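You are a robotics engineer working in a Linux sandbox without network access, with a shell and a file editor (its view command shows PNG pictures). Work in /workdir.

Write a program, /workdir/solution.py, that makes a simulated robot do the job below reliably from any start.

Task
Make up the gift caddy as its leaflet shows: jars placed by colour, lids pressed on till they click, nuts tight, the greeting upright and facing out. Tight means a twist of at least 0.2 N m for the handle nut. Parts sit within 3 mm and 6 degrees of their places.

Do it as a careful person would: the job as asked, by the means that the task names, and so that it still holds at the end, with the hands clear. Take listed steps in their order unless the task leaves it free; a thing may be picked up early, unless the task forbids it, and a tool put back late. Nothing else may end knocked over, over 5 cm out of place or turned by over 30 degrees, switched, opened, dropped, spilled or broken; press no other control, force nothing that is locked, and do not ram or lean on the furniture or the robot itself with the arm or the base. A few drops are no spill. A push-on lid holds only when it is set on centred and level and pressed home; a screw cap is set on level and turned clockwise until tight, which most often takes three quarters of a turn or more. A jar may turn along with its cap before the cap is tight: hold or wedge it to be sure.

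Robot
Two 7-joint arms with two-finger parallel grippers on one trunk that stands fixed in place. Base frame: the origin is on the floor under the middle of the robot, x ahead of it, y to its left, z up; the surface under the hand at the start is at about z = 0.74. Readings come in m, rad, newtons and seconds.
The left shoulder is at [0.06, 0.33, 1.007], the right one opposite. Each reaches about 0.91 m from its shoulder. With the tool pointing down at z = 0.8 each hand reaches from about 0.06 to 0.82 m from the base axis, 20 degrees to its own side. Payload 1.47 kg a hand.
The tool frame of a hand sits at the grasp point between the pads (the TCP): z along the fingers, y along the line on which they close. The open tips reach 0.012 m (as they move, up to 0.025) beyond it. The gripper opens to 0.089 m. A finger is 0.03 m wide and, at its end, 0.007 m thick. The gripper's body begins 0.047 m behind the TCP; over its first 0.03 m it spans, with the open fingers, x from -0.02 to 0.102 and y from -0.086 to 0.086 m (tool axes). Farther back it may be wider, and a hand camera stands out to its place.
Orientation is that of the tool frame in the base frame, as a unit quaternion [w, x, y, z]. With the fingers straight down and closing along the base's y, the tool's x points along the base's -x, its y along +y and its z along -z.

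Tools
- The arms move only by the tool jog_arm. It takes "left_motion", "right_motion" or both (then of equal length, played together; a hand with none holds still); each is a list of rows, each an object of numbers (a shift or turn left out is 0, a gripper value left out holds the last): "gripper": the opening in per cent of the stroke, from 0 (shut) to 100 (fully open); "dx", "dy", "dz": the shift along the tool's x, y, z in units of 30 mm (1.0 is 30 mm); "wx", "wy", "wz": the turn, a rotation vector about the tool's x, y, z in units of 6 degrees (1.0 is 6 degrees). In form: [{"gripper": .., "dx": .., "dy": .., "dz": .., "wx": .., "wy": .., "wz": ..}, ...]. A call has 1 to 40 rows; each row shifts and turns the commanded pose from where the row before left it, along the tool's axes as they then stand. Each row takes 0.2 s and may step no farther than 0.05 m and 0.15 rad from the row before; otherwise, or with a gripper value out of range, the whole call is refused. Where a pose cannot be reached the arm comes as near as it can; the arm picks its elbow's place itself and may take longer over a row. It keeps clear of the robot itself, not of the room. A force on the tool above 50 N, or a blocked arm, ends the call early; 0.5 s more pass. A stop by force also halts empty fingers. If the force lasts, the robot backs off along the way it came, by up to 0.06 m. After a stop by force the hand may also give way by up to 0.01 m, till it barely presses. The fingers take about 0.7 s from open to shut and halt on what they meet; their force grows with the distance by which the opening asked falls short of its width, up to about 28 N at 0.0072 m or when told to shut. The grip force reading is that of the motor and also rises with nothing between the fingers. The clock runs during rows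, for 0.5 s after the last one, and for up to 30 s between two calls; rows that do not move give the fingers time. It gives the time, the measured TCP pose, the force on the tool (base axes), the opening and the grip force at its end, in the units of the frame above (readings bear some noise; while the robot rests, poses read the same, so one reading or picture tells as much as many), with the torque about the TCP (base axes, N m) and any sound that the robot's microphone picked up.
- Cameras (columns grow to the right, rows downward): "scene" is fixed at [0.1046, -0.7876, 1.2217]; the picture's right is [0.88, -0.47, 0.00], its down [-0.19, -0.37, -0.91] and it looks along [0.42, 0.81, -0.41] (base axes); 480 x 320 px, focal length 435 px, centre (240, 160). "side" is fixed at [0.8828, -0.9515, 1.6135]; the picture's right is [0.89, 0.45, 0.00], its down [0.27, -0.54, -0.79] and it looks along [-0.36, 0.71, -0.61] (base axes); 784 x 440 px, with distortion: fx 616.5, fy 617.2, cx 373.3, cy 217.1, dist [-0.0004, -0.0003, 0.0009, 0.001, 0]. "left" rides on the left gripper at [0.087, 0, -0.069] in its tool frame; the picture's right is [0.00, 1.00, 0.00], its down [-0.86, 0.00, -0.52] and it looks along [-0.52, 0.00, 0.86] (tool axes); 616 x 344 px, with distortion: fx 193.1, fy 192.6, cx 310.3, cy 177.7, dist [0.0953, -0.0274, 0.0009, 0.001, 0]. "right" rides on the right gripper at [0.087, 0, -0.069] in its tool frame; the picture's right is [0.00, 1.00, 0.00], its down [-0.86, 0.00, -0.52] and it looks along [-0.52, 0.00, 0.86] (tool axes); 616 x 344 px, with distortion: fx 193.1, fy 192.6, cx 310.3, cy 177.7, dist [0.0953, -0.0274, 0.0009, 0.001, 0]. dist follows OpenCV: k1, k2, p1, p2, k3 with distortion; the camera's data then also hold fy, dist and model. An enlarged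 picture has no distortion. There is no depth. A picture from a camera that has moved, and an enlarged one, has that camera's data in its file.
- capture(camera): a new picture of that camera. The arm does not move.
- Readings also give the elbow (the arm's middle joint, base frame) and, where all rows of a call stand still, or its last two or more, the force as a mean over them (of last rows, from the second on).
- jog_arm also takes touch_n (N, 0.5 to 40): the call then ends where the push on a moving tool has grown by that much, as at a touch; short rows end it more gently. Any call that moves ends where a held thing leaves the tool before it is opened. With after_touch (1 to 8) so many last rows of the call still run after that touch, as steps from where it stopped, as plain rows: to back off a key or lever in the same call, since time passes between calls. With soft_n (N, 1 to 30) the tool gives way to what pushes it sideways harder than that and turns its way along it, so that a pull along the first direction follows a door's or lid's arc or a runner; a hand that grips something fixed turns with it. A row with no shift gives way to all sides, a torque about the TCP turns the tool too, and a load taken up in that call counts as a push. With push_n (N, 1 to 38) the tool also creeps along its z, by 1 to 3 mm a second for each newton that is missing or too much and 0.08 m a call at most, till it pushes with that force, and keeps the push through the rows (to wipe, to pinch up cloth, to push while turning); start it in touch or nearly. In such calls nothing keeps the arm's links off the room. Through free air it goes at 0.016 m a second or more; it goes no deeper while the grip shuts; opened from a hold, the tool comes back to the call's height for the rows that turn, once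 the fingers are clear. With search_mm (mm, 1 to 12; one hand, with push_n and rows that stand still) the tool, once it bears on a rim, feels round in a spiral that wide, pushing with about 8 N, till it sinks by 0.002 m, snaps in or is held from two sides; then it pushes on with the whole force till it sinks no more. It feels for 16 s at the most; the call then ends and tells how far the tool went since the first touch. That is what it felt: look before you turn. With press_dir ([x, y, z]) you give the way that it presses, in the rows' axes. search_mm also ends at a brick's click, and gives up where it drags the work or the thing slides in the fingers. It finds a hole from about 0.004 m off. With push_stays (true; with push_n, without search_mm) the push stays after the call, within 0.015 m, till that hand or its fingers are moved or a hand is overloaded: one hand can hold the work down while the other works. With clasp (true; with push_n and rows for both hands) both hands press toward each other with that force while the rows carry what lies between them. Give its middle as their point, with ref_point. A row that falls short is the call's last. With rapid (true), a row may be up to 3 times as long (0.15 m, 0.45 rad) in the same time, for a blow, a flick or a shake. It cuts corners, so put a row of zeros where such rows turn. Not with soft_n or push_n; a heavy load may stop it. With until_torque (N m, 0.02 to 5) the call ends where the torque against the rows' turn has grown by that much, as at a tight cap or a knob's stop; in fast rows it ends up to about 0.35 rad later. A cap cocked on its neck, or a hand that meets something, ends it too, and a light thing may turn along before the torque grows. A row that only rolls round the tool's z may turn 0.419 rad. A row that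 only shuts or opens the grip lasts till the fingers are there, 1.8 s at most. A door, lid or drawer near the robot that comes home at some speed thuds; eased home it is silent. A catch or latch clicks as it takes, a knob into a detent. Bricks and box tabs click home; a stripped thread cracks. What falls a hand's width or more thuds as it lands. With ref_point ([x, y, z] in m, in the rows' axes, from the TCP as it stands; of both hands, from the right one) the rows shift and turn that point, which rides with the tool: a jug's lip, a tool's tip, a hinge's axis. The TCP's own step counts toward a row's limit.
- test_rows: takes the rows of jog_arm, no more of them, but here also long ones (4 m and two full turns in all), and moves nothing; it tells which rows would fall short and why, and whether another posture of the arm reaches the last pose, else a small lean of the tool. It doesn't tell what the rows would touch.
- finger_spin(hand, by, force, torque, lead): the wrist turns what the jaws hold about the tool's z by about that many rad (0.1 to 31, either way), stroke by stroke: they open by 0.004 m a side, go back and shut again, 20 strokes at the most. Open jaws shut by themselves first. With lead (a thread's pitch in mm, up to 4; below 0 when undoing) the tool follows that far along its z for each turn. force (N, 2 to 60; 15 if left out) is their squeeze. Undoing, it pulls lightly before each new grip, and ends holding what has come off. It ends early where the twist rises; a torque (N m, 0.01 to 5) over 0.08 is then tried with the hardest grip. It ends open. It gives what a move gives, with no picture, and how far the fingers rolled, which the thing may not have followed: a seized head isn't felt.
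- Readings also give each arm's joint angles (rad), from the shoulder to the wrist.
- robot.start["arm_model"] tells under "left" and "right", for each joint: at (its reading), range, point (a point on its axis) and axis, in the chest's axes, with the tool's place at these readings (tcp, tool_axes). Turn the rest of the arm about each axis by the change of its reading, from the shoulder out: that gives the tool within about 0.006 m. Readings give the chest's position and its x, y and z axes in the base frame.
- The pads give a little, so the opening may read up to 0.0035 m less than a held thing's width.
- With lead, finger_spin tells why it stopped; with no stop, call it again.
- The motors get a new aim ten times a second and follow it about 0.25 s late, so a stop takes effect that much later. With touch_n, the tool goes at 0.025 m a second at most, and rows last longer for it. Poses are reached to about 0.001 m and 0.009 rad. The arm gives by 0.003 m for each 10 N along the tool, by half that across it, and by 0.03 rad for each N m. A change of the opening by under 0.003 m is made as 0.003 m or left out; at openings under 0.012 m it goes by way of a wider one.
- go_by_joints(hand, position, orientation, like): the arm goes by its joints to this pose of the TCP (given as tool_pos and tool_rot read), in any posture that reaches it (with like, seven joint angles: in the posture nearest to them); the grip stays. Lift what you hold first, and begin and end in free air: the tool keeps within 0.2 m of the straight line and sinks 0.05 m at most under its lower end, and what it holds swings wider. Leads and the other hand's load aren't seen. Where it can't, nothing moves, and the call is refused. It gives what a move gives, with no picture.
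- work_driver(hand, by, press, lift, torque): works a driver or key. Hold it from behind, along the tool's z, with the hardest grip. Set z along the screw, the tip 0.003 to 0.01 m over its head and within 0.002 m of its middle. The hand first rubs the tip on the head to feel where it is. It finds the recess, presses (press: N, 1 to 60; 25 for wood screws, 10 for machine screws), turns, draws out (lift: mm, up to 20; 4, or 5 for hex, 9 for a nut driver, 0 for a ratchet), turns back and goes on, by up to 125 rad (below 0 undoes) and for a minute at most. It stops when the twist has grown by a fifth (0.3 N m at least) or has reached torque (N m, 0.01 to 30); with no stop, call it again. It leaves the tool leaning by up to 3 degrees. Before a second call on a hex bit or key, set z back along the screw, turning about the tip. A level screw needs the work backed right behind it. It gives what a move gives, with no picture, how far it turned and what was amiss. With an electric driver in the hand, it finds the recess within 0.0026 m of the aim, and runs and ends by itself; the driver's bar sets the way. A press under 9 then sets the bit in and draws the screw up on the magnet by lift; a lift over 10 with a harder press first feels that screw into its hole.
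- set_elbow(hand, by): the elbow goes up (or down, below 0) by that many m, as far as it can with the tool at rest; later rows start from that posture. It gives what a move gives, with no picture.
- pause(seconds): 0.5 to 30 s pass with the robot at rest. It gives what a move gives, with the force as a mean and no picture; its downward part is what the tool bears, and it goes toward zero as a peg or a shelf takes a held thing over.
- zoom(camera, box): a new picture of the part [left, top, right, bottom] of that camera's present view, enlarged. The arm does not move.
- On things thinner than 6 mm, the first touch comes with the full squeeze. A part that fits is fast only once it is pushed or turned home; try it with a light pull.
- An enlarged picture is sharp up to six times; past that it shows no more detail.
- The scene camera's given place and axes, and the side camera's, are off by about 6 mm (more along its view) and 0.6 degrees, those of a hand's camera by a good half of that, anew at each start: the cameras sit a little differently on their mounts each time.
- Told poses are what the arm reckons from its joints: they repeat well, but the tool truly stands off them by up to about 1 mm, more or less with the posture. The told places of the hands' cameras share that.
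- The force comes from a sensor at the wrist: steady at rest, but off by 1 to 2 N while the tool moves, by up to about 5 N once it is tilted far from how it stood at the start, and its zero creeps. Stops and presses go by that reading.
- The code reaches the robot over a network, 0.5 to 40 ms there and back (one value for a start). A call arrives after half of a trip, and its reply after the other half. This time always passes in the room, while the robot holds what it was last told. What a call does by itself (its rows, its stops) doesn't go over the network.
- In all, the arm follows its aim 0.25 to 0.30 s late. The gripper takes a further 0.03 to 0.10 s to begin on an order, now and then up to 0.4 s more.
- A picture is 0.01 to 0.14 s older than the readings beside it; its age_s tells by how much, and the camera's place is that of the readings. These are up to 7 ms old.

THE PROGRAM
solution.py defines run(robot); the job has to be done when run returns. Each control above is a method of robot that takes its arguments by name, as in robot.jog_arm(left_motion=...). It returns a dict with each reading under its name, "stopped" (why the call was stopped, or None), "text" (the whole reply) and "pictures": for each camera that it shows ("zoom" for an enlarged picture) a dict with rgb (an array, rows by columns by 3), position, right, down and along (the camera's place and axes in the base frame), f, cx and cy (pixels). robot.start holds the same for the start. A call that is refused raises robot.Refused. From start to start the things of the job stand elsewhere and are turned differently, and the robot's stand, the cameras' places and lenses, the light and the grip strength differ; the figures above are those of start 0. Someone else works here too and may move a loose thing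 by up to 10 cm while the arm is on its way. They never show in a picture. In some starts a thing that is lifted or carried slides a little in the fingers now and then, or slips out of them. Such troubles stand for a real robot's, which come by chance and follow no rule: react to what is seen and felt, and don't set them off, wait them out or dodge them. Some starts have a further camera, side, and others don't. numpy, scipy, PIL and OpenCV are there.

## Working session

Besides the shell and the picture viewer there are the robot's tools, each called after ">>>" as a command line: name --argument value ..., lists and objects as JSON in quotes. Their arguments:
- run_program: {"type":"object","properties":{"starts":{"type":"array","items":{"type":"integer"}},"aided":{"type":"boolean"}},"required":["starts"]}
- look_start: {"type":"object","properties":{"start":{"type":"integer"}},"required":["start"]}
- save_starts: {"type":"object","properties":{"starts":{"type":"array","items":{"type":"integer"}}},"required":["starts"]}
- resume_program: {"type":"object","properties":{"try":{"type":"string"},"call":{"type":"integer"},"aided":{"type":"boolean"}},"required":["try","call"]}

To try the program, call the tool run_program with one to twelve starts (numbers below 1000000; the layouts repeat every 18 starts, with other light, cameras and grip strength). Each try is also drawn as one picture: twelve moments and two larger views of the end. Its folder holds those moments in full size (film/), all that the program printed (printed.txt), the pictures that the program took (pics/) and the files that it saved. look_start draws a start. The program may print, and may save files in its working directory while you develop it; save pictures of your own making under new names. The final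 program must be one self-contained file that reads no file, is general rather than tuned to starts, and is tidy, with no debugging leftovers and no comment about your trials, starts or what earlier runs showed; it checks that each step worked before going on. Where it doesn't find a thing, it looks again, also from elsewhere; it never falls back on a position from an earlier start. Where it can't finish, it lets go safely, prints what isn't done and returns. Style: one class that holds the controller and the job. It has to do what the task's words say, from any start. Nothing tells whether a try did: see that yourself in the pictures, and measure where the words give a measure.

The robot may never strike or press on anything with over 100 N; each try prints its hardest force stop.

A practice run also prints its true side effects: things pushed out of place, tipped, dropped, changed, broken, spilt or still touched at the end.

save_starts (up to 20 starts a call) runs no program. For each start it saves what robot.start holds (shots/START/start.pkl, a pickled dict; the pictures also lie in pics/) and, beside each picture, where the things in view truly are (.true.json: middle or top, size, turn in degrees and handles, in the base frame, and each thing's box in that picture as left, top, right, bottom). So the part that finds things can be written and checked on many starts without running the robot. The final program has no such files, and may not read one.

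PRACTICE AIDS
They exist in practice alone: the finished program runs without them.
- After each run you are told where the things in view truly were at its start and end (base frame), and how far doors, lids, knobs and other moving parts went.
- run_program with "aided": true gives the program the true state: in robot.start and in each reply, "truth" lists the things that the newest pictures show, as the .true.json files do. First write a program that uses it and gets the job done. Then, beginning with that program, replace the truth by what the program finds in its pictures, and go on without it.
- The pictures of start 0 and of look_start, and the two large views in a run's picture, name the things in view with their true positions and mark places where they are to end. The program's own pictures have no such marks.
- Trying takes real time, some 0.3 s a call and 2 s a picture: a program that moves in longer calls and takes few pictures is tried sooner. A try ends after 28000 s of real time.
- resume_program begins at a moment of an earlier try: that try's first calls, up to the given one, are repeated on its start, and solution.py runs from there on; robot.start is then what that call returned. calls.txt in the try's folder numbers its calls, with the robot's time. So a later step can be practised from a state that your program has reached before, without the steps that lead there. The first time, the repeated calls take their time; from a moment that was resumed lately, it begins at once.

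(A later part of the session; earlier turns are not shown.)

```bash
cd /workdir; cat src/p6_look.py src/p7_plan.py
```

```text
    # ------------------------------------------------------------ looking

    def picture(self, hand, points=None, border=0.012):
        """A picture from the hand's camera, enlarged round the points (base frame) if some are given."""
        lens = self.robot.start["pictures"][hand]
        size = np.array(lens["rgb"].shape[1::-1], float)
        middle, half = size / 2, size / 2
        if points is not None:
            local = carry(inverse(self.tool(hand) @ self.mount[hand]), points)
            flat = np.clip(local[:, :2] / np.maximum(local[:, 2:], 0.02), -1.5, 1.5)
            square = (flat ** 2).sum(1, keepdims=True)
            bent = flat * (1 + lens["dist"][0] * square + lens["dist"][1] * square ** 2)
            pixels = bent * lens["f"] + (lens["cx"], lens["cy"])
            low, high = np.clip([pixels.min(0), pixels.max(0)], 0, size)
            wanted = (high - low) / 2 + border * lens["f"] / max(np.median(local[:, 2]), 0.05)
            half = size / 2 * np.clip((wanted / half).max(), 1 / 6, 1)
            middle = np.clip((low + high) / 2, half, size - half)
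        region = [int(round(v)) for v in (*(middle - half), *(middle + half))]
        shot = self.robot.zoom(camera=hand, box=region)["pictures"]["zoom"]
        if hand not in self.gains:
            self.gains[hand] = white_balance(shot["rgb"])
        axes = Rotation.from_matrix(np.array([shot["right"], shot["down"], shot["along"]]).T).as_matrix()
        tool = pose(self.tool(hand)[:3, 3], axes @ MOUNT[:3, :3].T)
        return make_view(shot, hand, tool, self.mount[hand], self.opening(hand), self.gains[hand])

    def picture_of(self, hand, thing, border=0.012):
        return self.picture(hand, carry(thing.frame, thing.model.hull), border)

    def viewpoints(self, hand, target, distance, pitch):
        """Poses from which the hand's camera faces the target, by their wrist's roll.

        The camera looks straight down at a pitch of 30 degrees, and the tool does at 0.
        """
        inward, found = self.inward(hand, target), []
        for yaw in range(0, 360, 20):
            facing = spin(2, yaw) @ spin(1, pitch) @ DOWN
            sight = (facing @ MOUNT)[:3, :3] @ unit(np.array([0, -0.1, 1]))
            for slant, farther in ((0, 1), (0.2, 1), (0.4, 1), (0.6, 1.1), (0.9, 1.2), (1.3, 1.35)):
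                eye = target - farther * distance * unit(sight - slant * inward)
                frame = pose(eye - facing[:3, :3] @ MOUNT[:3, 3], facing)
                frame = lifted(frame, max(SAFE_Z + 0.035 - frame[2, 3], 0))
                right, down, along = carry(inverse(frame @ MOUNT), target)
                if abs(right) > along or not -0.6 < down / along < 0.25 or stretch(self.chains[hand], frame) > 0.63 \
                        or SIDE[hand] * (frame - self.board.frame)[1, 3] < -0.17:
                    continue
                angles = self.posture(hand, frame)
                if angles is not None and abs(angles[6]) < 2.3 and gap(hand_at(STROKE), frame, self.obstacles()) >= 0.03:
                    found.append((angles[6], frame))
                    break
        return [frame for _, frame in sorted(found, key=lambda entry: entry[0])]

    def free_hand(self, point):
        """The hand that is to look at the point: the nearer one, unless it holds something."""
        return min(HANDS, key=lambda hand: (bool(self.held[hand]), np.linalg.norm(self.chains[hand].points[0] - point)))

    def look_from(self, hand, frames, target, radius):
        """Pictures of what lies within the radius of the target, from those of these poses that the hand gets to."""
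        views = []
        self.make_way(hand)
        if self.opening(hand) < STROKE - 0.01:
            self.set_grip(hand, STROKE)
        for frame in frames:
            if self.route(hand, frame):
                self.travel(hand, frame)
                views.append(self.picture(hand, target + rim(cylinder(radius / MM, (-15, 15)), 0)))
        return views

    def look_round(self, hand, target, radius, distance, shares, pitch=0):
        """Pictures of what lies within the radius of the target, from viewpoints at these shares of the wrist's roll."""
        frames = self.viewpoints(hand, target, distance, pitch)
        chosen = sorted({round(share * (len(frames) - 1)) for share in shares if frames}, reverse=bool(self.joints(hand)[6] > 0))
        return self.look_from(hand, [frames[i] for i in chosen], target, radius)

    def look_at_face(self, thing, side):
        """A picture, if one can be had, of the side of a plate that its x points to (1) or away from (-1)."""
        target = self.middle(thing)
        offers = [(side * unit((frame @ MOUNT)[:3, 3] - target) @ thing.frame[:3, 0], hand, frame)
                  for hand in HANDS if not self.held[hand] for frame in self.viewpoints(hand, target, 0.3, -20)]
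        return [view for facing, hand, frame in sorted(offers, key=lambda offer: offer[0])[-1:] if facing > 0.4
                for view in self.look_from(hand, [frame], target, thing.model.half.max())]

    def overview(self, hand, y, x=0.47):
        """A wide picture from high above the table."""
        facing = spin(2, 180) @ spin(1, 31) @ DOWN
        self.make_way(hand)
        self.travel(hand, pose(np.array([x, y, 1.17]) - facing[:3, :3] @ MOUNT[:3, 3], facing))
        return self.picture(hand)

    def calibrate(self, hand, views):
        """Learn how the hand's camera truly sits, from views of the caddy. Returns all the views, corrected."""
        middle = carry(self.caddy.frame, (0, 0, 0.045))
        views = views + self.look_round(hand, middle, 0.12, 0.29, (0.0, 0.5, 1.0), pitch=0)
        views = views + self.look_round(hand, middle, 0.12, 0.29, (0.25, 0.75), pitch=30)
        for _ in range(2):
            self.mount[hand], frame, found = fit_mount(views, self.caddy.frame, self.obstacles(self.caddy))
            for view in views:
                view.camera = view.tool @ self.mount[hand]
            front, back = (coloured_share(MODELS["holder"].painted, np.array([frame @ spin(2, yaw)]), views, MM)[0]
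                           for yaw in (0, 180))
            self.place_caddy(frame if front >= back else frame @ spin(2, 180))
            if front >= back:
                break
        print("CAL", hand, found, front, back)  # DEV
        if found < 0.55 or len(views) < 3:
            raise RuntimeError("the caddy did not show clearly")
        return views

    def survey(self, attempt):
        """Find the board, the caddy, the leaflet and the parts, and calibrate both cameras. Each attempt looks from elsewhere."""
        wide = {hand: [self.overview(hand, y + 0.04 * attempt, 0.47 + 0.02 * attempt)] for hand, y in (("right", -0.1), ("left", 0.3))}
        views = wide["right"] + wide["left"]
        offers = candidates("board", views, np.array([0.55, 0.05]), 0.3, None)
        if not offers or offers[0][1] < 0.6:
            raise RuntimeError("the board was not found")
        self.board.frame = offers[0][0]
        self.leaflet.frame = find_leaflet(views, self.board.frame)
        offers = candidates("caddy", views, self.board.frame[:3, 3], 0.35, self.board.frame)
        if not offers or offers[0][1] < 0.3:
            raise RuntimeError("the caddy was not found")
        self.caddy.frame, _ = fit_pose(self.caddy.model, offers[0][0], views, [], (10, 10, 0.01), (0.01, 0.01, 4), (8, 6, 4, 4, 3, 2, 1))
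        views = [view for hand in HANDS for view in self.calibrate(hand, wide[hand])]
        self.board.frame, _ = fit_pose(self.board.model, self.board.frame, views, self.obstacles(),
                                       (10, 10, 0.01), (0.01, 0.01, 2), (10, 8, 6, 4, 2, 1))
        self.leaflet.frame = find_leaflet(views, self.board.frame)
        self.racks = [Record(name=f"rack {i}", model=model, frame=self.board.frame @ frame) for i, (_, frame, model) in enumerate(RACKS)]
        self.take_stock(wide["right"] + wide["left"])

    def take_stock(self, views=()):
        """Look all over the table for the missing parts, where they stand or lie flat; from more sides while some are left."""
        views = list(views)
        for pitch, shares in ((30, (0.5,)), (10, (0.2, 0.8))):
            for hand, y in (("right", -0.27), ("right", -0.03), ("left", 0.2), ("left", 0.42)):
                if self.missing() and not self.held[hand]:
                    views += self.look_round(hand, carry(self.board.frame, (0.02, y, 0.015)), 0.2, 0.36, shares, pitch)
            wanted = Counter(thing.kind for thing in self.missing())
            found = find_plates(views, wanted, self.racks, self.obstacles())
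            others = self.obstacles() + [(MODELS[kind], frame) for kind, frame in found]
            for kind, frame in found + find_parts(views, wanted, carry(self.board.frame, (0, 0.08, 0)), 0.52, others, self.board.frame):
                thing = next(thing for thing in self.missing() if thing.kind == kind)
                thing.frame = frame
                thing.studied = thing.last_seen is None and kind != "plaque" and lean(frame) < 5 \
                    and abs(beyond(self.board.frame, frame[:3, 3]).max()) > 0.025

    def review(self, spot):
        """Look round the spot from many sides: check what is believed to lie there, and search for what is missing."""
        spot = np.r_[spot[:2], BOARD_TOP + 0.025]
        hand = self.free_hand(spot)
        views = self.look_round(hand, spot, 0.15, 0.27, np.linspace(0, 1, 5)) + self.look_round(hand, spot, 0.15, 0.3, (0.5,), 28)
        if np.linalg.norm(self.middle(self.caddy) - spot) < 0.2 and not self.track(self.caddy, views):
            self.find_caddy()
        doubted = [thing for thing in self.loose() if np.linalg.norm(self.middle(thing) - spot) < 0.14 and not self.confirm(thing, views)]
        sought = self.missing() + doubted
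        for thing in doubted:
            self.lose(thing)
        for thing in sought:
            others = self.obstacles() + self.supports()
            seats = [seat for seat in self.seats(thing) if np.linalg.norm((seat[:3, 3] - spot)[:2]) < 0.14]
            frames = guesses(thing.kind, views, spot, 0.16, others, self.board.frame) + [thing.last_seen] * (thing in doubted)
            thing.frame = locate(thing.kind, frames + seats, views, others, seats)
            print("FOUND", thing.name, thing.frame is not None and ((self.middle(thing) * 1000).round(), round(lean(thing.frame))))  # DEV

    def search(self):
        """Find what is missing: where it was last seen, then all over the table."""
        for thing in self.missing():
            if thing.frame is None and thing.last_seen is not None:
                self.review(carry(thing.last_seen, thing.model.middle))
        if self.missing():
            self.sweeps += 1
            self.take_stock()
        for y, x in product((0.0, 0.2, -0.2, 0.4, -0.36, 0.58), (-0.1, 0.1)):
            if self.missing():
                self.review(carry(self.board.frame, (x, y, 0)))
        if self.missing():
            raise RuntimeError(f"the {self.missing()[0].kind} is missing")

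    def find_caddy(self):
        """Find the caddy after it has been moved."""
        middle = self.middle(self.caddy)
        views = self.look_round(self.free_hand(middle), middle, 0.22, 0.33, (0.1, 0.5, 0.9))
        contents = [(thing.model, thing.home) for thing in self.things if thing.home is not None]
        frame, found = find_moved(self.caddy.model, self.caddy.frame, contents, views)
        if not found > 0.66:
            raise RuntimeError("the caddy was not found")
        self.place_caddy(frame)

    def study(self, thing):
        """Measure a thing closely from several sides."""
        middle = self.middle(thing)
        views = self.look_round(self.free_hand(middle), middle, thing.model.half.max(), 0.24, (0.05, 0.35, 0.65, 0.95))
        if thing.kind == "plaque":
            views += self.look_at_face(thing, -1) or self.look_at_face(thing, 1)
        frame = locate(thing.kind, [thing.frame], views, self.obstacles(thing) + self.supports(), self.seats(thing))
        print("STUDY", thing.name, frame is not None and show(frame, thing.frame))  # DEV
        if frame is None:
            self.lose(thing)
            raise RuntimeError(f"the {thing.kind} is not where it was")
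        thing.frame, thing.studied = frame, True

    def track(self, anchor, views, others=()):
        """Measure the caddy or a rack once more. Returns whether it is where it was believed to be."""
        level = pose(np.r_[anchor.frame[:2, 3], BOARD_TOP]) @ spin(2, heading(anchor.frame))
        frame, found = fit_pose(anchor.model, level, views, self.obstacles(anchor) + list(others), (3, 3, 0.5), (0.05, 0.05, 1),
                                (4, 3, 2, 1, 0.5, 0.3))
        print("TRACK", round(found, 2), show(frame, anchor.frame), end=" ")  # DEV
        there = found > (0.55 if np.linalg.norm((frame - anchor.frame)[:2, 3]) < 1.5 * MM else 0.68)
        if there:
            anchor.frame = frame
            self.place_caddy(self.caddy.frame)
        return there

    def track_caddy(self, views, others=()):
        if not self.track(self.caddy, views, others):
            raise RuntimeError("the caddy is not where it was")

    def confirm(self, thing, views, others=(), height=0.01, tilt=0.01):
        """Measure a resting thing once more. Returns whether it is where it was believed to be."""
        frame, found = fit_pose(thing.model, thing.frame, views, self.obstacles(thing) + list(others), (4, 4, height),
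                                (tilt, tilt, 0.01 if thing.kind in ROUND and abs(thing.frame[2, 2]) > 0.99 else 3),
                                (4, 3, 2, 1, 0.5, 0.3))
        print("CONFIRM", thing.name, round(found, 2), show(frame, thing.frame))  # DEV
        if found > 0.5:
            thing.frame = frame
            if thing.home is not None:
                thing.home = inverse(self.caddy.frame) @ frame
        return found > 0.5

    def watch(self, hand, points, anchor):
        """The other hand's picture of the points, set right by a second one of the anchor."""
        view = self.picture(OTHER[hand], points, 0.02)
        if anchor is not self.board:
            whole = self.picture_of(OTHER[hand], anchor, 0.02)
            found = align(whole, anchor.model, anchor.frame, self.obstacles(anchor) + self.bodies(hand, self.tool(hand)))
            print("ALIGN", round(found, 2), show(whole.camera, view.camera)[-14:], end=" ")  # DEV
            view.camera = whole.camera
        return view

    def measure_load(self, hand, views):
        """Measure how the thing lies in the hand, from the hand's own view and others. Returns whether it has slid."""
        thing, tool = self.held[hand], views[0].tool
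        others = self.obstacles() + [(hand_at(self.opening(each)), self.tool(each)) for each in HANDS]
        in_hand, found = fit_load(thing.model, tool, thing.in_hand, views, others)
        print("HELD", round(found, 2), show(in_hand, thing.in_hand), end=" ")  # DEV
< truncated lines 243-252 >
...the held thing and what it goes into. Returns whether the plan for it still stands."""
        anchor = place.anchor if place.anchor in (self.board, *self.racks) else self.caddy
        tool, goal = self.tool(hand), self.goal(place)
        load = [(thing.model, tool @ thing.in_hand)]
        both = np.vstack([carry(frame, thing.model.hull) for frame in (load[0][1], goal)])
        views = [self.picture(hand, both[carry(inverse(tool), both)[:, 0] > min(carry(thing.in_hand, thing.model.hull)[:, 0].max(), 0) - 0.03])]
        if anchor is self.caddy:
            self.track_caddy([*views, self.picture_of(hand, anchor, 0.03)], load)
        elif anchor is not self.board:
            self.track(anchor, [*views, self.picture_of(hand, anchor, 0.03)], load)
        watched = self.watch(hand, both, anchor)
        slid = self.measure_load(hand, [views[0], watched])
        return not slid and stride(goal, self.goal(place), 0.008) < 1

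    # ------------------------------------------------------------ planning

    @staticmethod
    def goal(place):
        return place.anchor.frame @ place.home

    def seats(self, thing):
        """The poses at which the thing may sit over a jar's neck or a stud."""
        return [self.goal(place) for place in self.open_places() if place.kind == thing.kind in ("lid", "bar", "nut")]

    @remembered
    def stance(self, hand, thing, grasp, frame, slack):
        """The best way for the hand to have this grasp on the thing while it rests at this pose, or None."""
        chain, obstacles = self.chains[hand], self.obstacles(thing)
        fingers = hand_at(max(grasp.width + slack, 0.0125))
        offers = []
        for turned in symmetries(thing.kind):
            tool = frame @ turned @ grasp.frame
            if tool[2, 2] > -0.5:
                continue
            wrist, reach = carry(tool, (0, 0, -0.247)), stretch(chain, tool)
            roll = np.arccos(np.clip(unit((wrist - chain.points[0])[:2]) @ unit(tool[:2, 0]), -1, 1))
            beyond_middle = max(-SIDE[hand] * (point[1] - self.board.frame[1, 3]) for point in (wrist, tool[:3, 3]))
            if reach < FULL_STRETCH and beyond_middle < 0.2:
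                cost = (roll / 2) ** 4 + 3 * abs(tool[2, 1]) + max(reach - 0.62, 0) * 40 + max(beyond_middle - 0.1, 0) * 10
                offers.append((cost, turned, tool))
        best = None
        for cost, turned, tool in sorted(offers, key=lambda offer: offer[0]):
            if best and cost >= best.cost:
                break
            if gap(fingers, tool, self.supports(), 0.002) < 0.0007:
                continue
            room = gap(fingers, tool, obstacles, 0.009)
            cost += (0.009 - room) * 300
            if room >= 0.002 and not (best and cost >= best.cost) \
                    and self.can_leave(hand, tool, fingers, (thing.model, inverse(grasp.frame)), obstacles):
                best = Record(hand=hand, grasp=grasp, turned=turned, slack=slack, cost=cost)
        return best

    def can_leave(self, hand, tool, fingers, load, obstacles):
        """Whether the arm reaches this pose and can rise from it, both empty and with its load."""
        empty = self.way_out(hand, tool, fingers)
        loaded = self.ladder(hand, tool, SAFE_Z - lowest([(fingers, pose()), load], tool))
        if empty is None or loaded is None or not all(self.can_roll(hand, frame) for frame in (tool, empty[-1], loaded[-1])):
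            return False
        drawn_in = [frame for frame in loaded if np.linalg.norm((frame - tool)[:2, 3]) > MM]
        return all(gap(fingers, frame, [*obstacles, (load[0], tool @ load[1])], 0.002) >= 0.002 for frame in empty[1:]) \
            and all(gap(fingers, frame, obstacles, 0.002) >= 0.002 for frame in loaded[1:]) \
            and all(gap(load[0], frame @ load[1], obstacles, 0.004) >= 0.004 for frame in drawn_in)

    def can_roll(self, hand, frame):
        """Whether the arm reaches the pose with some roll of the wrist to spare."""
        angles = self.posture(hand, frame)
        return angles is not None and abs(angles[6]) < 2.55

    @remembered
    def free_spots(self, thing):
        """Level spots with room round them, in the board's frame, best first."""
        spots = np.array([(x, y, 0) for x in np.arange(-0.12, 0.13, 0.03) for y in np.arange(-0.33, 0.58, 0.03)])
        points = carry(self.board.frame, spots)
        room = np.min([distance_to(other.shape, carry(inverse(frame), points + 0.01 * UP))
                       for other, frame in self.obstacles(thing)], 0)
        level = np.abs(beyond(self.board.frame, points).max(1)) > thing.model.half[0] + 0.015
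        reach = np.linalg.norm(points[:, None] - [chain.points[0] for chain in self.chains.values()], axis=2)
        merit = np.minimum(room, thing.model.half[:2].max() + 0.07) - 0.1 * np.abs(reach.min(1) - 0.55) - 0.03 * reach.max(1)
        chosen = []
        for i in np.argsort(-merit):
            if level[i] and room[i] > thing.model.half[0] + 0.02 and all(np.linalg.norm(spots[i] - spot) > 0.08 for spot in chosen):
                chosen.append(spots[i] + UP * (support(self.board.frame, points[i]) - BOARD_TOP))
        return chosen[:8]

    def open_rests(self, thing, attitudes):
        """Places on the free spots for the thing in these attitudes: each as it is put down, and as it then lies."""
        model, others, places = thing.model, self.obstacles(thing), []
        for (attitude, settled), spot in product(attitudes, self.free_spots(thing)):
            home, lies = (pose(spot - carry(turned, model.middle) * (1, 1, 0) - UP * lowest([(model, pose())], turned)) @ turned
                          for turned in (attitude, settled))
            outside = beyond(self.board.frame, carry(self.board.frame @ home, model.corners)).max(1)
            if gap(model, self.board.frame @ home, others) > 0.015 and outside.min() * outside.max() > 0:
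                places.append(Record(anchor=self.board, home=home, lies=lies, entry=0.01))
        return places

    @remembered
    def rests(self, thing):
        """Places where the thing can be put down and taken anew, best first. A nut may be let tip onto its face."""
        if thing.kind in PLATES:
            homes = [spin(2, yaw) for yaw in ((0, 180) if thing.kind == "plaque" else (0,))]
            return [Record(anchor=rack, home=home, lies=home, entry=0.008) for rack in self.racks for home in homes
                    if rack.model.half[1] < thing.model.half[1] and gap(thing.model, rack.frame, self.obstacles(thing)) > 0]
        attitudes = [(spin(2, yaw), spin(2, yaw)) for yaw in ((0, 90) if thing.kind == "bar" else (0,))]
        for yaw in range(0, 360, 90):
            if thing.kind in JARS:
                attitudes.append((spin(2, yaw) @ spin(1, 90),) * 2)
            if thing.kind == "nut":
                attitudes.append((spin(2, yaw) @ spin(1, 45), pose()))
        return self.open_rests(thing, attitudes)

    @remembered
    def meeting(self, giver, thing, grasp, second):
        """Where in the air the thing can pass from this grasp to the second one, by the other hand. None if it cannot."""
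        hands = giver, OTHER[giver]
        fingers = hand_at(max(grasp.width + NARROW, 0.0125)), hand_at(second.width + WIDE)
        offers = []
        for turned in symmetries(thing.kind)[::3 if thing.kind in ROUND else 1]:
            tools = grasp.frame, turned @ second.frame
            if all(gap(fingers[i], tools[i] @ pose((0, 0, -back)), [(fingers[1 - i], tools[1 - i])], 0.008) >= 0.008
                   for i, back in ((1, 0), (1, 0.03), (0, 0.03))):
                apart = SIDE[giver] * unit(carry(tools[0], (0, 0, -0.2)) - carry(tools[1], (0, 0, -0.2)))
                abreast = spin(0, -90) @ inverse(aimed(apart)) @ pose(-thing.model.middle)
                for pitch, yaw in product(range(0, 360, 20), (0, -25, 25)):
                    frame = spin(2, yaw) @ spin(1, pitch) @ abreast
                    pointing = np.array([(frame @ tool)[:3, 2] for tool in tools])
                    if pointing[:, 2].max() < 0.15:
                        cameras = np.array([(frame @ tool)[:3, 0] for tool in tools])
                        cost = pointing[:, 2].sum() + abs(yaw) / 100 - 0.3 * (cameras @ (0.7, 0, 0.7)).sum()
                        offers.append((cost, turned, frame, tools))
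        wanting = skyline(self.obstacles(thing))
        spots = carry(self.board.frame, [(x, y, 0) for x in (-0.1, -0.03, 0.04) for y in np.arange(-0.25, 0.26, 0.05)])
        for cost, turned, frame, tools in sorted(offers, key=lambda offer: offer[0])[:24]:
            stops = [(hand, body, frame @ tool @ pose((0, 0, -back)))
                     for hand, body, tool in zip(hands, fingers, tools) for back in (0, APPROACH)]
            points = np.vstack([carry(frame, thing.model.hull), *(carry(tool, body.hull) for _, body, tool in stops)])
            raised = spots + UP * (wanting(points + spots[:, None])[:, None] + 0.012)
            for spot in raised[np.argsort(raised[:, 2] + 0.2 * np.abs(raised[:, 1]) + 0.2 * np.abs(raised[:, 0] - 0.47))[:9:2]]:
                ends = [(hand, pose(spot) @ tool) for hand, _, tool in stops]
                ends += [(hand, lifted(tool, max(SAFE_Z - lowest([(fingers[1], pose())], tool), 0))) for hand, tool in ends[1::2]]
                if all(stretch(self.chains[hand], tool) < 0.63 and self.can_roll(hand, tool) for hand, tool in ends):
                    return Record(place=None, frame=pose(spot) @ frame, second=second, turned=turned, cost=3 + cost)
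        return None

    @remembered
    def best_put(self, hand, thing, grasp, place, depth):
        """What to do with the held thing, so that it reaches its place after so many changes of grasp. None if it cannot."""
        if depth == 0:
            in_hand = inverse(grasp.frame)
            tilt, aside = 90 - abs(lean(in_hand) - 90), np.hypot(*carry(in_hand, thing.model.middle)[:2])
            fit = {"nut": tilt < 3.5 and aside < 2.2 * MM, "lid": tilt < 13}.get(thing.kind, True)
            stance = fit and self.stance(hand, thing, grasp, self.goal(place), NARROW)
            return Record(**vars(stance), place=place) if stance else None
        for rest in self.rests(thing):
            stance = self.stance(hand, thing, grasp, self.goal(rest), NARROW)
            if stance and stance.cost < 4 and self.best_pick(thing, rest.anchor.frame @ rest.lies, place, depth - 1):
                return Record(**vars(stance), place=rest)
        for second, put in self.best_grasps(OTHER[hand], thing, place, depth - 1):
            meeting = self.meeting(hand, thing, grasp, second)
            if meeting:
                return Record(**{**vars(meeting), "cost": meeting.cost + second.cost + put.cost})
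        return None

    @remembered
    def best_grasps(self, hand, thing, place, depth):
        """The grasps from which the hand can bring the thing to its place, each with its put, best first."""
        found = []
        for grasp in grasps(thing.kind):
            put = len(found) < (8 if depth else 24) and self.best_put(hand, thing, grasp, place, depth)
            if put:
                found.append((grasp, put))
        return sorted(found, key=lambda entry: entry[0].cost + entry[1].cost)

    @remembered
    def best_pick(self, thing, frame, place, depth):
        """How to take the thing from this pose, so that it reaches its place after so many changes of grasp, or None."""
        best, least, count = None, np.inf, 0
        for grasp, hand in product(grasps(thing.kind), HANDS):
            cost = grasp.cost + 0.7 * self.failures[thing.name, hand, id(grasp)]
            if cost >= least or (depth and count >= 4):
                continue
            pick = self.stance(hand, thing, grasp, frame, WIDE) or self.stance(hand, thing, grasp, frame, NARROW)
            cost += pick.cost + (pick.slack == NARROW) if pick else np.inf
            put = cost < least and self.best_put(hand, thing, grasp, place, depth)
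            if put:
                count += 1
                if cost + put.cost < least:
                    best, least = Record(**vars(pick), put=put, total=cost + put.cost), cost + put.cost
        return best

    def choose(self, places):
        """The next thing to take and how to take it, or None if none can be brought to its place."""
        self.plans = {}
        pairs = [(thing, place) for place in places for thing in self.loose() if thing.kind == place.kind]
        pairs.sort(key=lambda pair: (not self.seated(*pair, 0.006), np.linalg.norm((pair[0].frame - self.caddy.frame)[:3, 3])))
        for depth, (thing, place) in product(range(3), pairs):
            pick = self.best_pick(thing, thing.frame, place, depth)
            if pick:
                return thing, pick
        for thing, _ in pairs:
            pick = self.any_pick(thing)
            if pick and self.failures[thing.name] < 2:
                self.failures[thing.name] += 1
                return thing, Record(**vars(pick), put=None, total=0)
        return None

    def any_pick(self, thing):
        """The best way to take hold of the thing, whatever comes after, or None."""
        picks = (self.stance(hand, thing, grasp, thing.frame, NARROW) for grasp in grasps(thing.kind) for hand in HANDS)
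        return min(islice(filter(None, picks), 6), key=lambda pick: pick.cost + pick.grasp.cost, default=None)

    def replan(self, hand, thing, places):
        """What to do next with the held thing. If nothing leads on, it is put down wherever that can be done."""
        self.plans = {}
        for depth, place in product(range(3), places):
            put = place.kind == thing.kind and self.best_put(hand, thing, thing.grasp, place, depth)
            if put:
                return put
        return self.put_aside(hand, thing)

    def put_aside(self, hand, thing):
        """A put for the held thing on any rest, be it just as it hangs in the hand."""
        self.plans = {}
        hanging = [(spin(2, yaw) @ DOWN @ thing.in_hand,) * 2 for yaw in (180, 90, 270)]
        for rest in self.rests(thing) + self.open_rests(thing, hanging):
            stance = self.stance(hand, thing, thing.grasp, self.goal(rest), NARROW)
            if stance:
                return Record(**vars(stance), place=rest)
        raise RuntimeError(f"there is nowhere to put the {thing.kind}")

    def seated(self, thing, place, tolerance):
        """Whether the thing sits in its place, but for the pressing of a lid or the turning of a nut.

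        Only a jar has play there; the others' seats keep them from being far aside.
        """
        aside, height = misplacement(thing.kind, thing.frame, self.goal(place))
        return aside < tolerance + (0 if thing.kind in JARS else 6 * MM if thing.kind == "nut" else 2 * MM) \
            and height < tolerance + {"lid": 2 * MM, "nut": MM if thing.fastened else place.entry}.get(thing.kind, 0.5 * MM)
```

```bash
cd /workdir; cat src/p8_steps.py src/p9_run.py; cat dev/tail.py
```

```text
    # ------------------------------------------------------------ the steps

    def rise(self, hand):
        """Leave the work gently, and go up above everything."""
        frame, bodies = self.aim[hand], self.bodies(hand)
        if lowest(bodies, frame) < SAFE_Z - 0.005:
            rungs = self.ladder(hand, frame, SAFE_Z - lowest(bodies, frame)) if self.held[hand] \
                else self.way_out(hand, frame, bodies[0][0])
            rungs = rungs or [frame, lifted(frame, 0.05)]
            self.move(hand, *self.through(hand, rungs[1:3], 0.007), *rungs[3:])

    def let_go(self, hand, width):
        self.held[hand] = None
        self.set_grip(hand, max(width + NARROW, 0.0125, self.opening(hand)))

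    def grip(self, hand, thing, grasp):
        """Shut the fingers, and check that they have the thing between them."""
        self.set_grip(hand, 0)
        print("GRIP", hand, thing.name, round(self.opening(hand) * 1000, 1), show(self.tool(hand), self.aim[hand]))  # DEV
        if not max(grasp.width - 0.005, MM) < self.opening(hand) < grasp.width + 0.003:
            self.set_grip(hand, grasp.width + NARROW)
            raise RuntimeError(f"the fingers missed the {thing.kind}")
        self.held[hand], thing.grasp, thing.in_hand = thing, grasp, inverse(grasp.frame)
        thing.slides = thing.troubles = 0

    def come_down(self, hand, thing, rungs):
        """Come down to a resting thing in two stages, with a look before each. rungs() gives the way up from it."""
        self.travel(hand, rungs()[-1], rungs()[:1])
        for level in (carry(thing.frame, thing.model.hull)[:, 2].max() + 0.03, 0):
            if not self.confirm(thing, [self.picture_of(hand, thing, 0.015)]):
                raise RuntimeError(f"the {thing.kind} is not where it was")
            way = [rung for rung in rungs()[::-1]
                   if lowest(self.bodies(hand), rung) >= level and rung[2, 3] < self.aim[hand][2, 3] + MM]
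            if way:
                self.creep(hand, *way)

    def fetch(self, thing, pick):
        """Take hold of the thing as planned."""
        hand, grasp = pick.hand, pick.grasp

        def rungs():
            way = self.way_out(hand, thing.frame @ pick.turned @ grasp.frame, hand_at(self.opening(hand)))
            if way is None:
                raise RuntimeError(f"the {thing.kind} is out of reach")
            return way

        self.set_grip(hand, grasp.width + pick.slack)
        self.come_down(hand, thing, rungs)
        self.grip(hand, thing, grasp)
        thing.frame = thing.frame @ pick.turned

    def stand_by(self, hand, put):
        """Have the other hand watch the place where a thing is to be put."""
        if put is None or put.place is None:
            self.make_way(hand)
        else:
            tool = self.goal(put.place) @ put.turned @ put.grasp.frame
            self.park(OTHER[hand], tool[:3, 3], tool[:3, 1])

    def hand_over(self, giver, thing, meeting):
        """Pass the thing to the other hand in the air."""
        taker, grasp, second = OTHER[giver], thing.grasp, meeting.second

        def target():
            return self.tool(giver) @ thing.in_hand @ meeting.turned @ second.frame

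        self.set_grip(taker, second.width + WIDE)
        self.travel(giver, meeting.frame @ grasp.frame)
        self.travel(taker, target() @ pose((0, 0, -APPROACH)), [target()])
        points = carry(self.tool(giver) @ thing.in_hand, thing.model.hull)
        self.measure_load(giver, [self.picture(hand, points, 0.025) for hand in (giver, taker)])
        if gap(hand_at(self.opening(taker)), target(), [(hand_at(self.opening(giver)), self.tool(giver))]) < 0.004:
            self.park(taker)
            return
        try:
            self.creep(taker, target() @ pose((0, 0, -APPROACH)), target(), step=0.005)
            self.held[giver] = None
            self.grip(taker, thing, second)
        except RuntimeError:
            self.held[giver] = thing if thing.frame is not None else None
            self.move(taker, self.aim[taker] @ pose((0, 0, -APPROACH)), step=0.01)
            self.park(taker)
            raise
        self.let_go(giver, grasp.width)
        self.move(giver, self.aim[giver] @ pose((0, 0, -APPROACH)), step=0.01, settle=0)
        self.park(giver)

    def lower(self, hand, goal, entry):
        """Slide the load down to the goal, slowly where it enters and where it lands. Returns whether it went in."""
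        marks = [(entry - 0.003, 0.0015), (0.005, 0.004)] if entry > 0.012 else []
        rows = [self.aim[hand]]
        for height, step in marks + [(-0.005, 0.0015)]:
            rows += straight(rows[-1], lifted(goal, height), step)
        stopped = self.jog(hand, rows[1:], touch_n=4)
        print("LOWER", (stopped or "")[:18], show(self.tool(hand), goal), self.state[hand + "_wrist_force"])  # DEV
        return self.tool(hand)[2, 3] - goal[2, 3] < min(0.009, entry - 0.0012)

    def insert(self, hand, thing, put):
        """Carry the held thing to its place or a rest, and set it in. Returns False if that has to be planned anew."""
        place, hover = put.place, put.place.entry + 0.012

        def target():
            return self.goal(place) @ put.turned @ inverse(thing.in_hand)

        def rungs(goal, height):
            way = self.ladder(hand, lifted(goal, hover), height)
            if way is None:
                raise RuntimeError(f"the place for the {thing.kind} is out of reach")
            return way

        self.stand_by(hand, put)
        points = np.vstack([carry(frame, body.hull) for body, frame in self.bodies(hand, lifted(target(), hover))])
        self.travel(hand, rungs(target(), skyline(self.obstacles())(points))[-1], [target()])
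        while self.sight(hand, thing, place):
            goal = pose(self.goal(place)[:3, :2] @ SEARCH[thing.bumps % len(SEARCH)] * MM) @ target()
            height = (self.aim[hand] - goal)[2, 3] - hover
            if height > 0.035:
                self.creep(hand, *rungs(goal, height)[::-1])
                continue
            shift = self.arrive(hand, lifted(goal, place.entry + 0.005))
            if self.lower(hand, shift @ goal, place.entry):
                return True
            self.move(hand, lifted(self.aim[hand], (goal - self.aim[hand])[2, 3] + hover), step=0.004)
            thing.bumps += 1
            if thing.bumps % len(SEARCH) == 0:
                raise RuntimeError(f"the {thing.kind} does not go in")
        return False

    def deliver(self, hand, thing, put):
        """Set the held thing into its place or onto a rest, fasten it there, let go and look how it sits."""
        place, final = put.place, put.place in self.open_places()
        thing.frame, self.focus = self.tool(hand) @ thing.in_hand, self.goal(place)[:3, 3]
        in_place = final and self.seated(thing, place, 0.002) and (thing.kind == "nut" or thing.kind == "lid" and thing.tries % 3 < 2)
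        if not in_place and not self.insert(hand, thing, put):
            return
        thing.tries += final
        frame = self.goal(place) if final else place.anchor.frame @ place.lies
        offset = carry(self.tool(hand) @ thing.in_hand, thing.model.middle) - carry(frame, thing.model.middle)
        thing.frame, thing.studied = pose(offset * (1, 1, 0)) @ frame, not final and place.lies is place.home
        self.let_go(hand, thing.grasp.width)
        if final and thing.kind in FASTENED:
            (self.press if thing.kind == "lid" else self.tighten)(hand, thing)
        thing.fastened = final
        self.rise(hand)
        if final and thing.kind != "plaque":
            self.look_back(hand, thing)

    def look_back(self, hand, thing):
        """Measure a thing that the hand has just left in the caddy."""
        views = [self.picture_of(hand, self.caddy), self.picture_of(hand, thing)]
        self.track_caddy(views[:1])
        views.append(self.watch(hand, carry(thing.frame, thing.model.hull), self.caddy))
        thing.studied = self.confirm(thing, views, height=2, tilt=0.01 if thing.kind in ROUND else 1)

    def count_in(self, thing, place):
        """Take a thing that sits well in its place as done. Jars and lids are measured once more when all are in."""
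        print("DONE", thing.name, (np.array(misplacement(thing.kind, thing.frame, self.goal(place))) * 1000).round(1), show(thing.frame, self.goal(place)))  # DEV
        thing.home, thing.studied, place.thing = inverse(self.caddy.frame) @ thing.frame, False, thing
        if thing.kind in JARS:
            self.steps[3][self.steps[2].index(place)].anchor = thing

    def inspect(self, places):
        """Measure from several sides the jars or lids in these places. A lid also tells where its jar stands."""
        middle = carry(self.caddy.frame, (0, 0, 0.05))
        views = self.look_round(self.free_hand(middle), middle, 0.11, 0.27, (0.05, 0.35, 0.65, 0.95), 10)
        self.track_caddy(views)
        for place in places:
            thing = place.thing
            thing.studied = self.confirm(thing, views)
            if not thing.studied:
                place.thing = thing.home = None
                self.lose(thing)
            elif thing.kind == "lid":
                place.anchor.home = thing.home @ inverse(place.home)
        self.place_caddy(self.caddy.frame)

    def centre(self, lid, cell):
        """Bring a jar with its lid on to the middle of its cell. Returns whether it had to be moved."""
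        def shift():
            return pose((self.goal(cell) - lid.frame)[:3, 3] * (1, 1, 0))

        self.plans = {}
        pick = np.linalg.norm(shift()[:3, 3]) > (1.1 + 0.3 * lid.tries) * MM and self.any_pick(lid)
        print("CENTRE", (shift()[:3, 3] * 1000).round(1), bool(pick))  # DEV
        if pick:
            lid.tries, lid.studied, way = lid.tries + 1, False, shift()
            self.make_way(pick.hand)
            self.fetch(lid, pick)
            self.held[pick.hand] = None
            self.arrive(pick.hand, way @ self.tool(pick.hand))
            lid.frame = shift() @ lid.frame
            lid.home = inverse(self.caddy.frame) @ lid.frame
            self.let_go(pick.hand, lid.grasp.width)
            self.rise(pick.hand)
        return bool(pick)

    def press(self, hand, lid):
        """Press on a lid with the shut finger tips, harder step by step, till it clicks.

        Under the load the arm yields away from its shoulder, so each step steers against that.
        """
        top = pose(carry(lid.frame, (0, 0, 0.014 + tip_reach(0)))) @ spin(2, heading(self.aim[hand]) + 180) @ DOWN
        self.move(hand, lifted(self.aim[hand], 0.016), lifted(top, 0.008), step=0.007, settle=0)
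        self.set_grip(hand, 0)
        idle, aim, clicked = np.array(self.state[hand + "_wrist_force"]), top, False
        force = np.zeros(3)
        while not clicked and force[2] < 38 and aim[2, 3] > top[2, 3] - 0.04:
            drift = ((self.tool(hand) - top)[:3, 3] - 0.0002 * force) * (1, 1, 0)
            aim = pose(0.001 * self.inward(hand, top[:3, 3]) - 0.7 * drift - 0.004 * UP) @ aim
            stopped = self.jog(hand, self.through(hand, [aim], 0.003) + [aim])
            force, clicked = self.state[hand + "_wrist_force"] - idle, "snap" in self.state.get("heard", "")
            if stopped:
                break
        print("PRESS", stopped, show(aim, top), show(self.tool(hand), top), force.round(1), self.state.get("heard"))  # DEV
        self.move(hand, top, lifted(top, 0.008), step=0.004, settle=0)
        if not clicked:
            raise RuntimeError("the lid did not click")

    def tighten(self, hand, nut):
        """Screw down the nut that the hand has just let go of, stroke by stroke, till it is tight."""
        height = (self.tool(hand) @ nut.in_hand - nut.frame)[2, 3]
        x, y, _ = self.inward(hand, nut.frame[:3, 3])
        seat = pose(nut.frame[:3, 3] + UP * (0.005 + tip_reach(nut.grasp.width))) @ spin(2, np.degrees(np.arctan2(y, x))) @ DOWN
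        fed = lifted(seat, -0.0012)
        for _ in range(22):
            self.move(hand, pose((seat - self.aim[hand])[:3, 3]) @ self.aim[hand], seat, seat @ spin(2, -80), settle=2)
            idle = self.state[hand + "_moment"][2]
            self.set_grip(hand, 0)
            if self.opening(hand) < nut.grasp.width - 0.004:
                break
            stopped = self.jog(hand, self.through(hand, [seat, fed, fed @ spin(2, 80)]), until_torque=0.12)
            print("SPIN", round(height * 1000, 1), (stopped or "")[11:50], np.round(self.state[hand + "_wrist_force"]).astype(int), end=" ")  # DEV
            twist = self.wrench(hand, idle) if stopped else 0
            self.set_grip(hand, nut.grasp.width + NARROW)
            if abs((self.tool(hand) - self.aim[hand])[2, 3]) > 1.5 * MM:
                self.lose_aim(hand)
            if twist > 0.23:
                if height < 0.003:
                    return
                break
            height -= 160 / 360 * LEAD
        raise RuntimeError("the nut did not come tight")

    def wrench(self, hand, idle):
        """Turn a nut on in small steps while it resists. Returns the greatest twist that it took.

        The fingers bear down on it more and more, which keeps the light caddy from turning along.
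        """
        aim, depth, twist = self.aim[hand], 0.0, 0.0
        push = 0.12 * self.inward(hand, aim[:3, 3]) - UP
        for step in range(14):
            if twist > 0.27 or (twist < 0.07 and step > 6):
                break
            aim, depth = aim @ spin(2, 4), min(depth + 0.0012 * (twist > 0.07), 0.0036)
            self.jog(hand, [pose(depth * push) @ aim] * 3)
            twist = max(twist, self.state[hand + "_moment"][2] - idle)
            print("  W", round(self.state[hand + "_moment"][2] - idle, 2), end=" ")  # DEV
        return twist

    def open_places(self):
        """The places that are still empty in the leaflet's earliest unfinished step."""
        for step in self.steps:
            places = [place for place in step if place.thing is None]
            if places:
                return places
        return []

    def advance(self, places):
        """Do the next thing toward filling these places: carry on what is held, or check, or take, a thing for them."""
        for hand, thing in self.held.items():
            if thing:
                put = thing.put or (self.replan(hand, thing, places) if thing.troubles < 2 else self.put_aside(hand, thing))
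                thing.put = None
                print("LEG", self.state["clock"], hand, "handover" if put.place is None else "place" if put.place in places else "rest")  # DEV
                return self.hand_over(hand, thing, put) if put.place is None else self.deliver(hand, thing, put)
        for thing, place in product(self.loose(), places):
            if thing.kind == place.kind and not thing.studied:
                self.focus = self.middle(thing)
                return self.study(thing)
            if thing.kind == place.kind and (thing.fastened or thing.kind not in FASTENED) \
                    and self.seated(thing, place, (1.6 + 0.3 * thing.tries) * MM):
                return self.count_in(thing, place)
        cells, tops = self.steps[2:4]
        below = {"lid": [cell for cell, top in zip(cells, tops) if top.thing is None], "bar": tops}.get(places[0].kind, [])
        self.focus = self.middle(self.caddy)
        if not all(place.thing.studied for place in below):
            return self.inspect(below)
        if below is tops and sum(self.centre(top.thing, cell) for cell, top in zip(cells, tops)):
            return None
        chosen = self.choose(places)
        if chosen is None:
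            raise RuntimeError(f"the {places[0].kind} cannot be taken")
        thing, pick = chosen
        print("PLAN", self.state["clock"], thing.name, pick.hand, round(lean(inverse(pick.grasp.frame))), round(pick.total, 1))  # DEV
        self.failures[thing.name, pick.hand, id(pick.grasp)] += 1
        self.focus = self.middle(thing)
        self.stand_by(pick.hand, pick.put)
        self.fetch(thing, pick)
        thing.put, thing.fastened = pick.put, False
        return None

    def set_down(self, hand):
        """Lower the load just where it is till it touches something, and let go."""
        thing, frame = self.held[hand], self.aim[hand]
        self.jog(hand, self.through(hand, [lifted(frame, TABLE_TOP - lowest(self.bodies(hand), frame))], 0.005), touch_n=4)
        thing.frame = self.tool(hand) @ thing.in_hand
        self.lose(thing)
        self.let_go(hand, thing.grasp.width + 0.005)

    def recover(self):
        """After a setback, bring the hands up and find out how things stand."""
        self.in_doubt = True
        for hand, thing in self.held.items():
            if thing and thing.troubles > 3:
                self.set_down(hand)
            if not self.held[hand] and self.opening(hand) < 0.012:
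                self.set_grip(hand, 0.0125)
            self.rise(hand)
        if not self.missing():
            self.review(self.focus)
        self.search()
        for thing in self.things:
            thing.studied = thing.studied and thing.home is None
        self.in_doubt = False

    def finish(self):
        """Put down what is still held, clear the hands away, and tell what isn't done."""
        for hand in HANDS:
            with suppress(RuntimeError):
                for _ in range(3):
                    if thing := self.held[hand]:
                        self.deliver(hand, thing, self.put_aside(hand, thing))
            with suppress(RuntimeError):
                if self.held[hand]:
                    self.set_down(hand)
            with suppress(RuntimeError):
                self.rise(hand)
                self.park(hand)
        undone = Counter(place.kind for step in self.steps for place in step if place.thing is None)
        print("Not in place:", ", ".join(f"{count} x {kind}" for kind, count in undone.items()) if undone else "nothing")

    def work(self):
        """Do the steps in their order, and try again after a setback, for as long as there is hope."""
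        surveyed, upset, setbacks = False, False, 0
        for _ in range(300):
            if not self.open_places() or setbacks > (20 if surveyed else 3) or self.sweeps > 4:
                break
            try:
                if not surveyed:
                    self.survey(setbacks)
                    surveyed = True
                elif upset:
                    self.recover()
                self.search()
                upset = False
                checkpoint(self)  # DEV
                self.advance(self.open_places())
            except RuntimeError as trouble:
                print("Setback:", trouble)
                setbacks, upset = setbacks + 1, surveyed
                for thing in filter(None, self.held.values()):
                    thing.troubles, thing.put = thing.troubles + 1, None
        self.finish()


def run(robot):
    CaddyJob(robot).work()


# ---- dev
import pickle, traceback, time, os
np.set_printoptions(suppress=True, linewidth=200)
def show(a, b):
    return str(np.r_[(a[:3, 3] - b[:3, 3]) * 1e3, np.degrees(turn_vector(a @ inverse(b)))].round(1).tolist()).replace(',', '')
def sounds(st):
    return [st['heard']] if st.get('heard') else []
VIEWS = []; LOG = []; TIMES = Counter(); CALLS = Counter()
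_picture = CaddyJob.picture
def picture(self, hand, *a, **k):
    v = _picture(self, hand, *a, **k)
    VIEWS.append(dict(hand=hand, f=v.f, cx=v.centre[0] + .5, cy=v.centre[1] + .5, tool=v.tool, opening=self.opening(hand), mount=self.mount[hand], gains=v.gains, call=sum(CALLS.values()),
        world={t.name: t.frame for t in (self.board, self.caddy, self.leaflet, *self.things)},
        held=self.held[hand] and (self.held[hand].name, self.held[hand].in_hand)))
    print(f"[{len(VIEWS)}]", end=" ")
    return v
CaddyJob.picture = picture
class Timed:
    def __init__(s, r): s.r = r; s.start = r.start; s.Refused = r.Refused
    def __getattr__(s, n):
        def f(**k):
            t = time.time()
            try:
                out = getattr(s.r, n)(**k)
                LOG.append((sum(CALLS.values()) + 1, n, {a: b for a, b in k.items() if 'motion' not in a}, {a: b for a, b in out.items() if a != 'pictures'}))
                for l in sounds(out): print('SOUND', sum(CALLS.values()) + 1, l[:200])
                return out
            finally: TIMES[n] += time.time() - t; CALLS[n] += 1
        return f
def checkpoint(j):
    n = sum(CALLS.values()); print('CK', n, end=' ')
    pickle.dump({**{k: v for k, v in vars(j).items() if k not in ('robot', 'state', 'plans', 'survey')}, 'start': {**j.robot.start, 'pictures': {h: j.robot.start['pictures'][h] for h in HANDS}}, 'calls': n}, open(f'ck_{n}.pkl', 'wb'))
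def run(robot):
    robot = Timed(robot); t0 = time.time(); now = robot.start
    if now['clock'] > 5:
        ck = pickle.load(open('/workdir/dev/ck.pkl', 'rb')); robot.start = ck.pop('start'); CALLS['before'] = ck.pop('calls')
        j = CaddyJob(robot); vars(j).update(ck); j.state = now; j.survey = lambda attempt: None
        for t in j.things: t.model = MODELS[t.kind]
        j.caddy.model = MODELS['caddy']
        for step, told in zip(j.steps, STEPS):
            for pl, (k, h, e) in zip(step, told): pl.home, pl.entry = h, e * MM
    else:
        j = CaddyJob(robot)
    try:
        j.work()
    except Exception:
        print(traceback.format_exc()[-700:])
    pickle.dump(LOG, open('log.pkl', 'wb'))
    pickle.dump(VIEWS, open('views.pkl', 'wb'))
    print('END', j.state['clock'], round(time.time() - t0), {k: (CALLS[k], round(v)) for k, v in TIMES.items()})
    print('.' * 40 + '\n' + ' ' * 2500)
```

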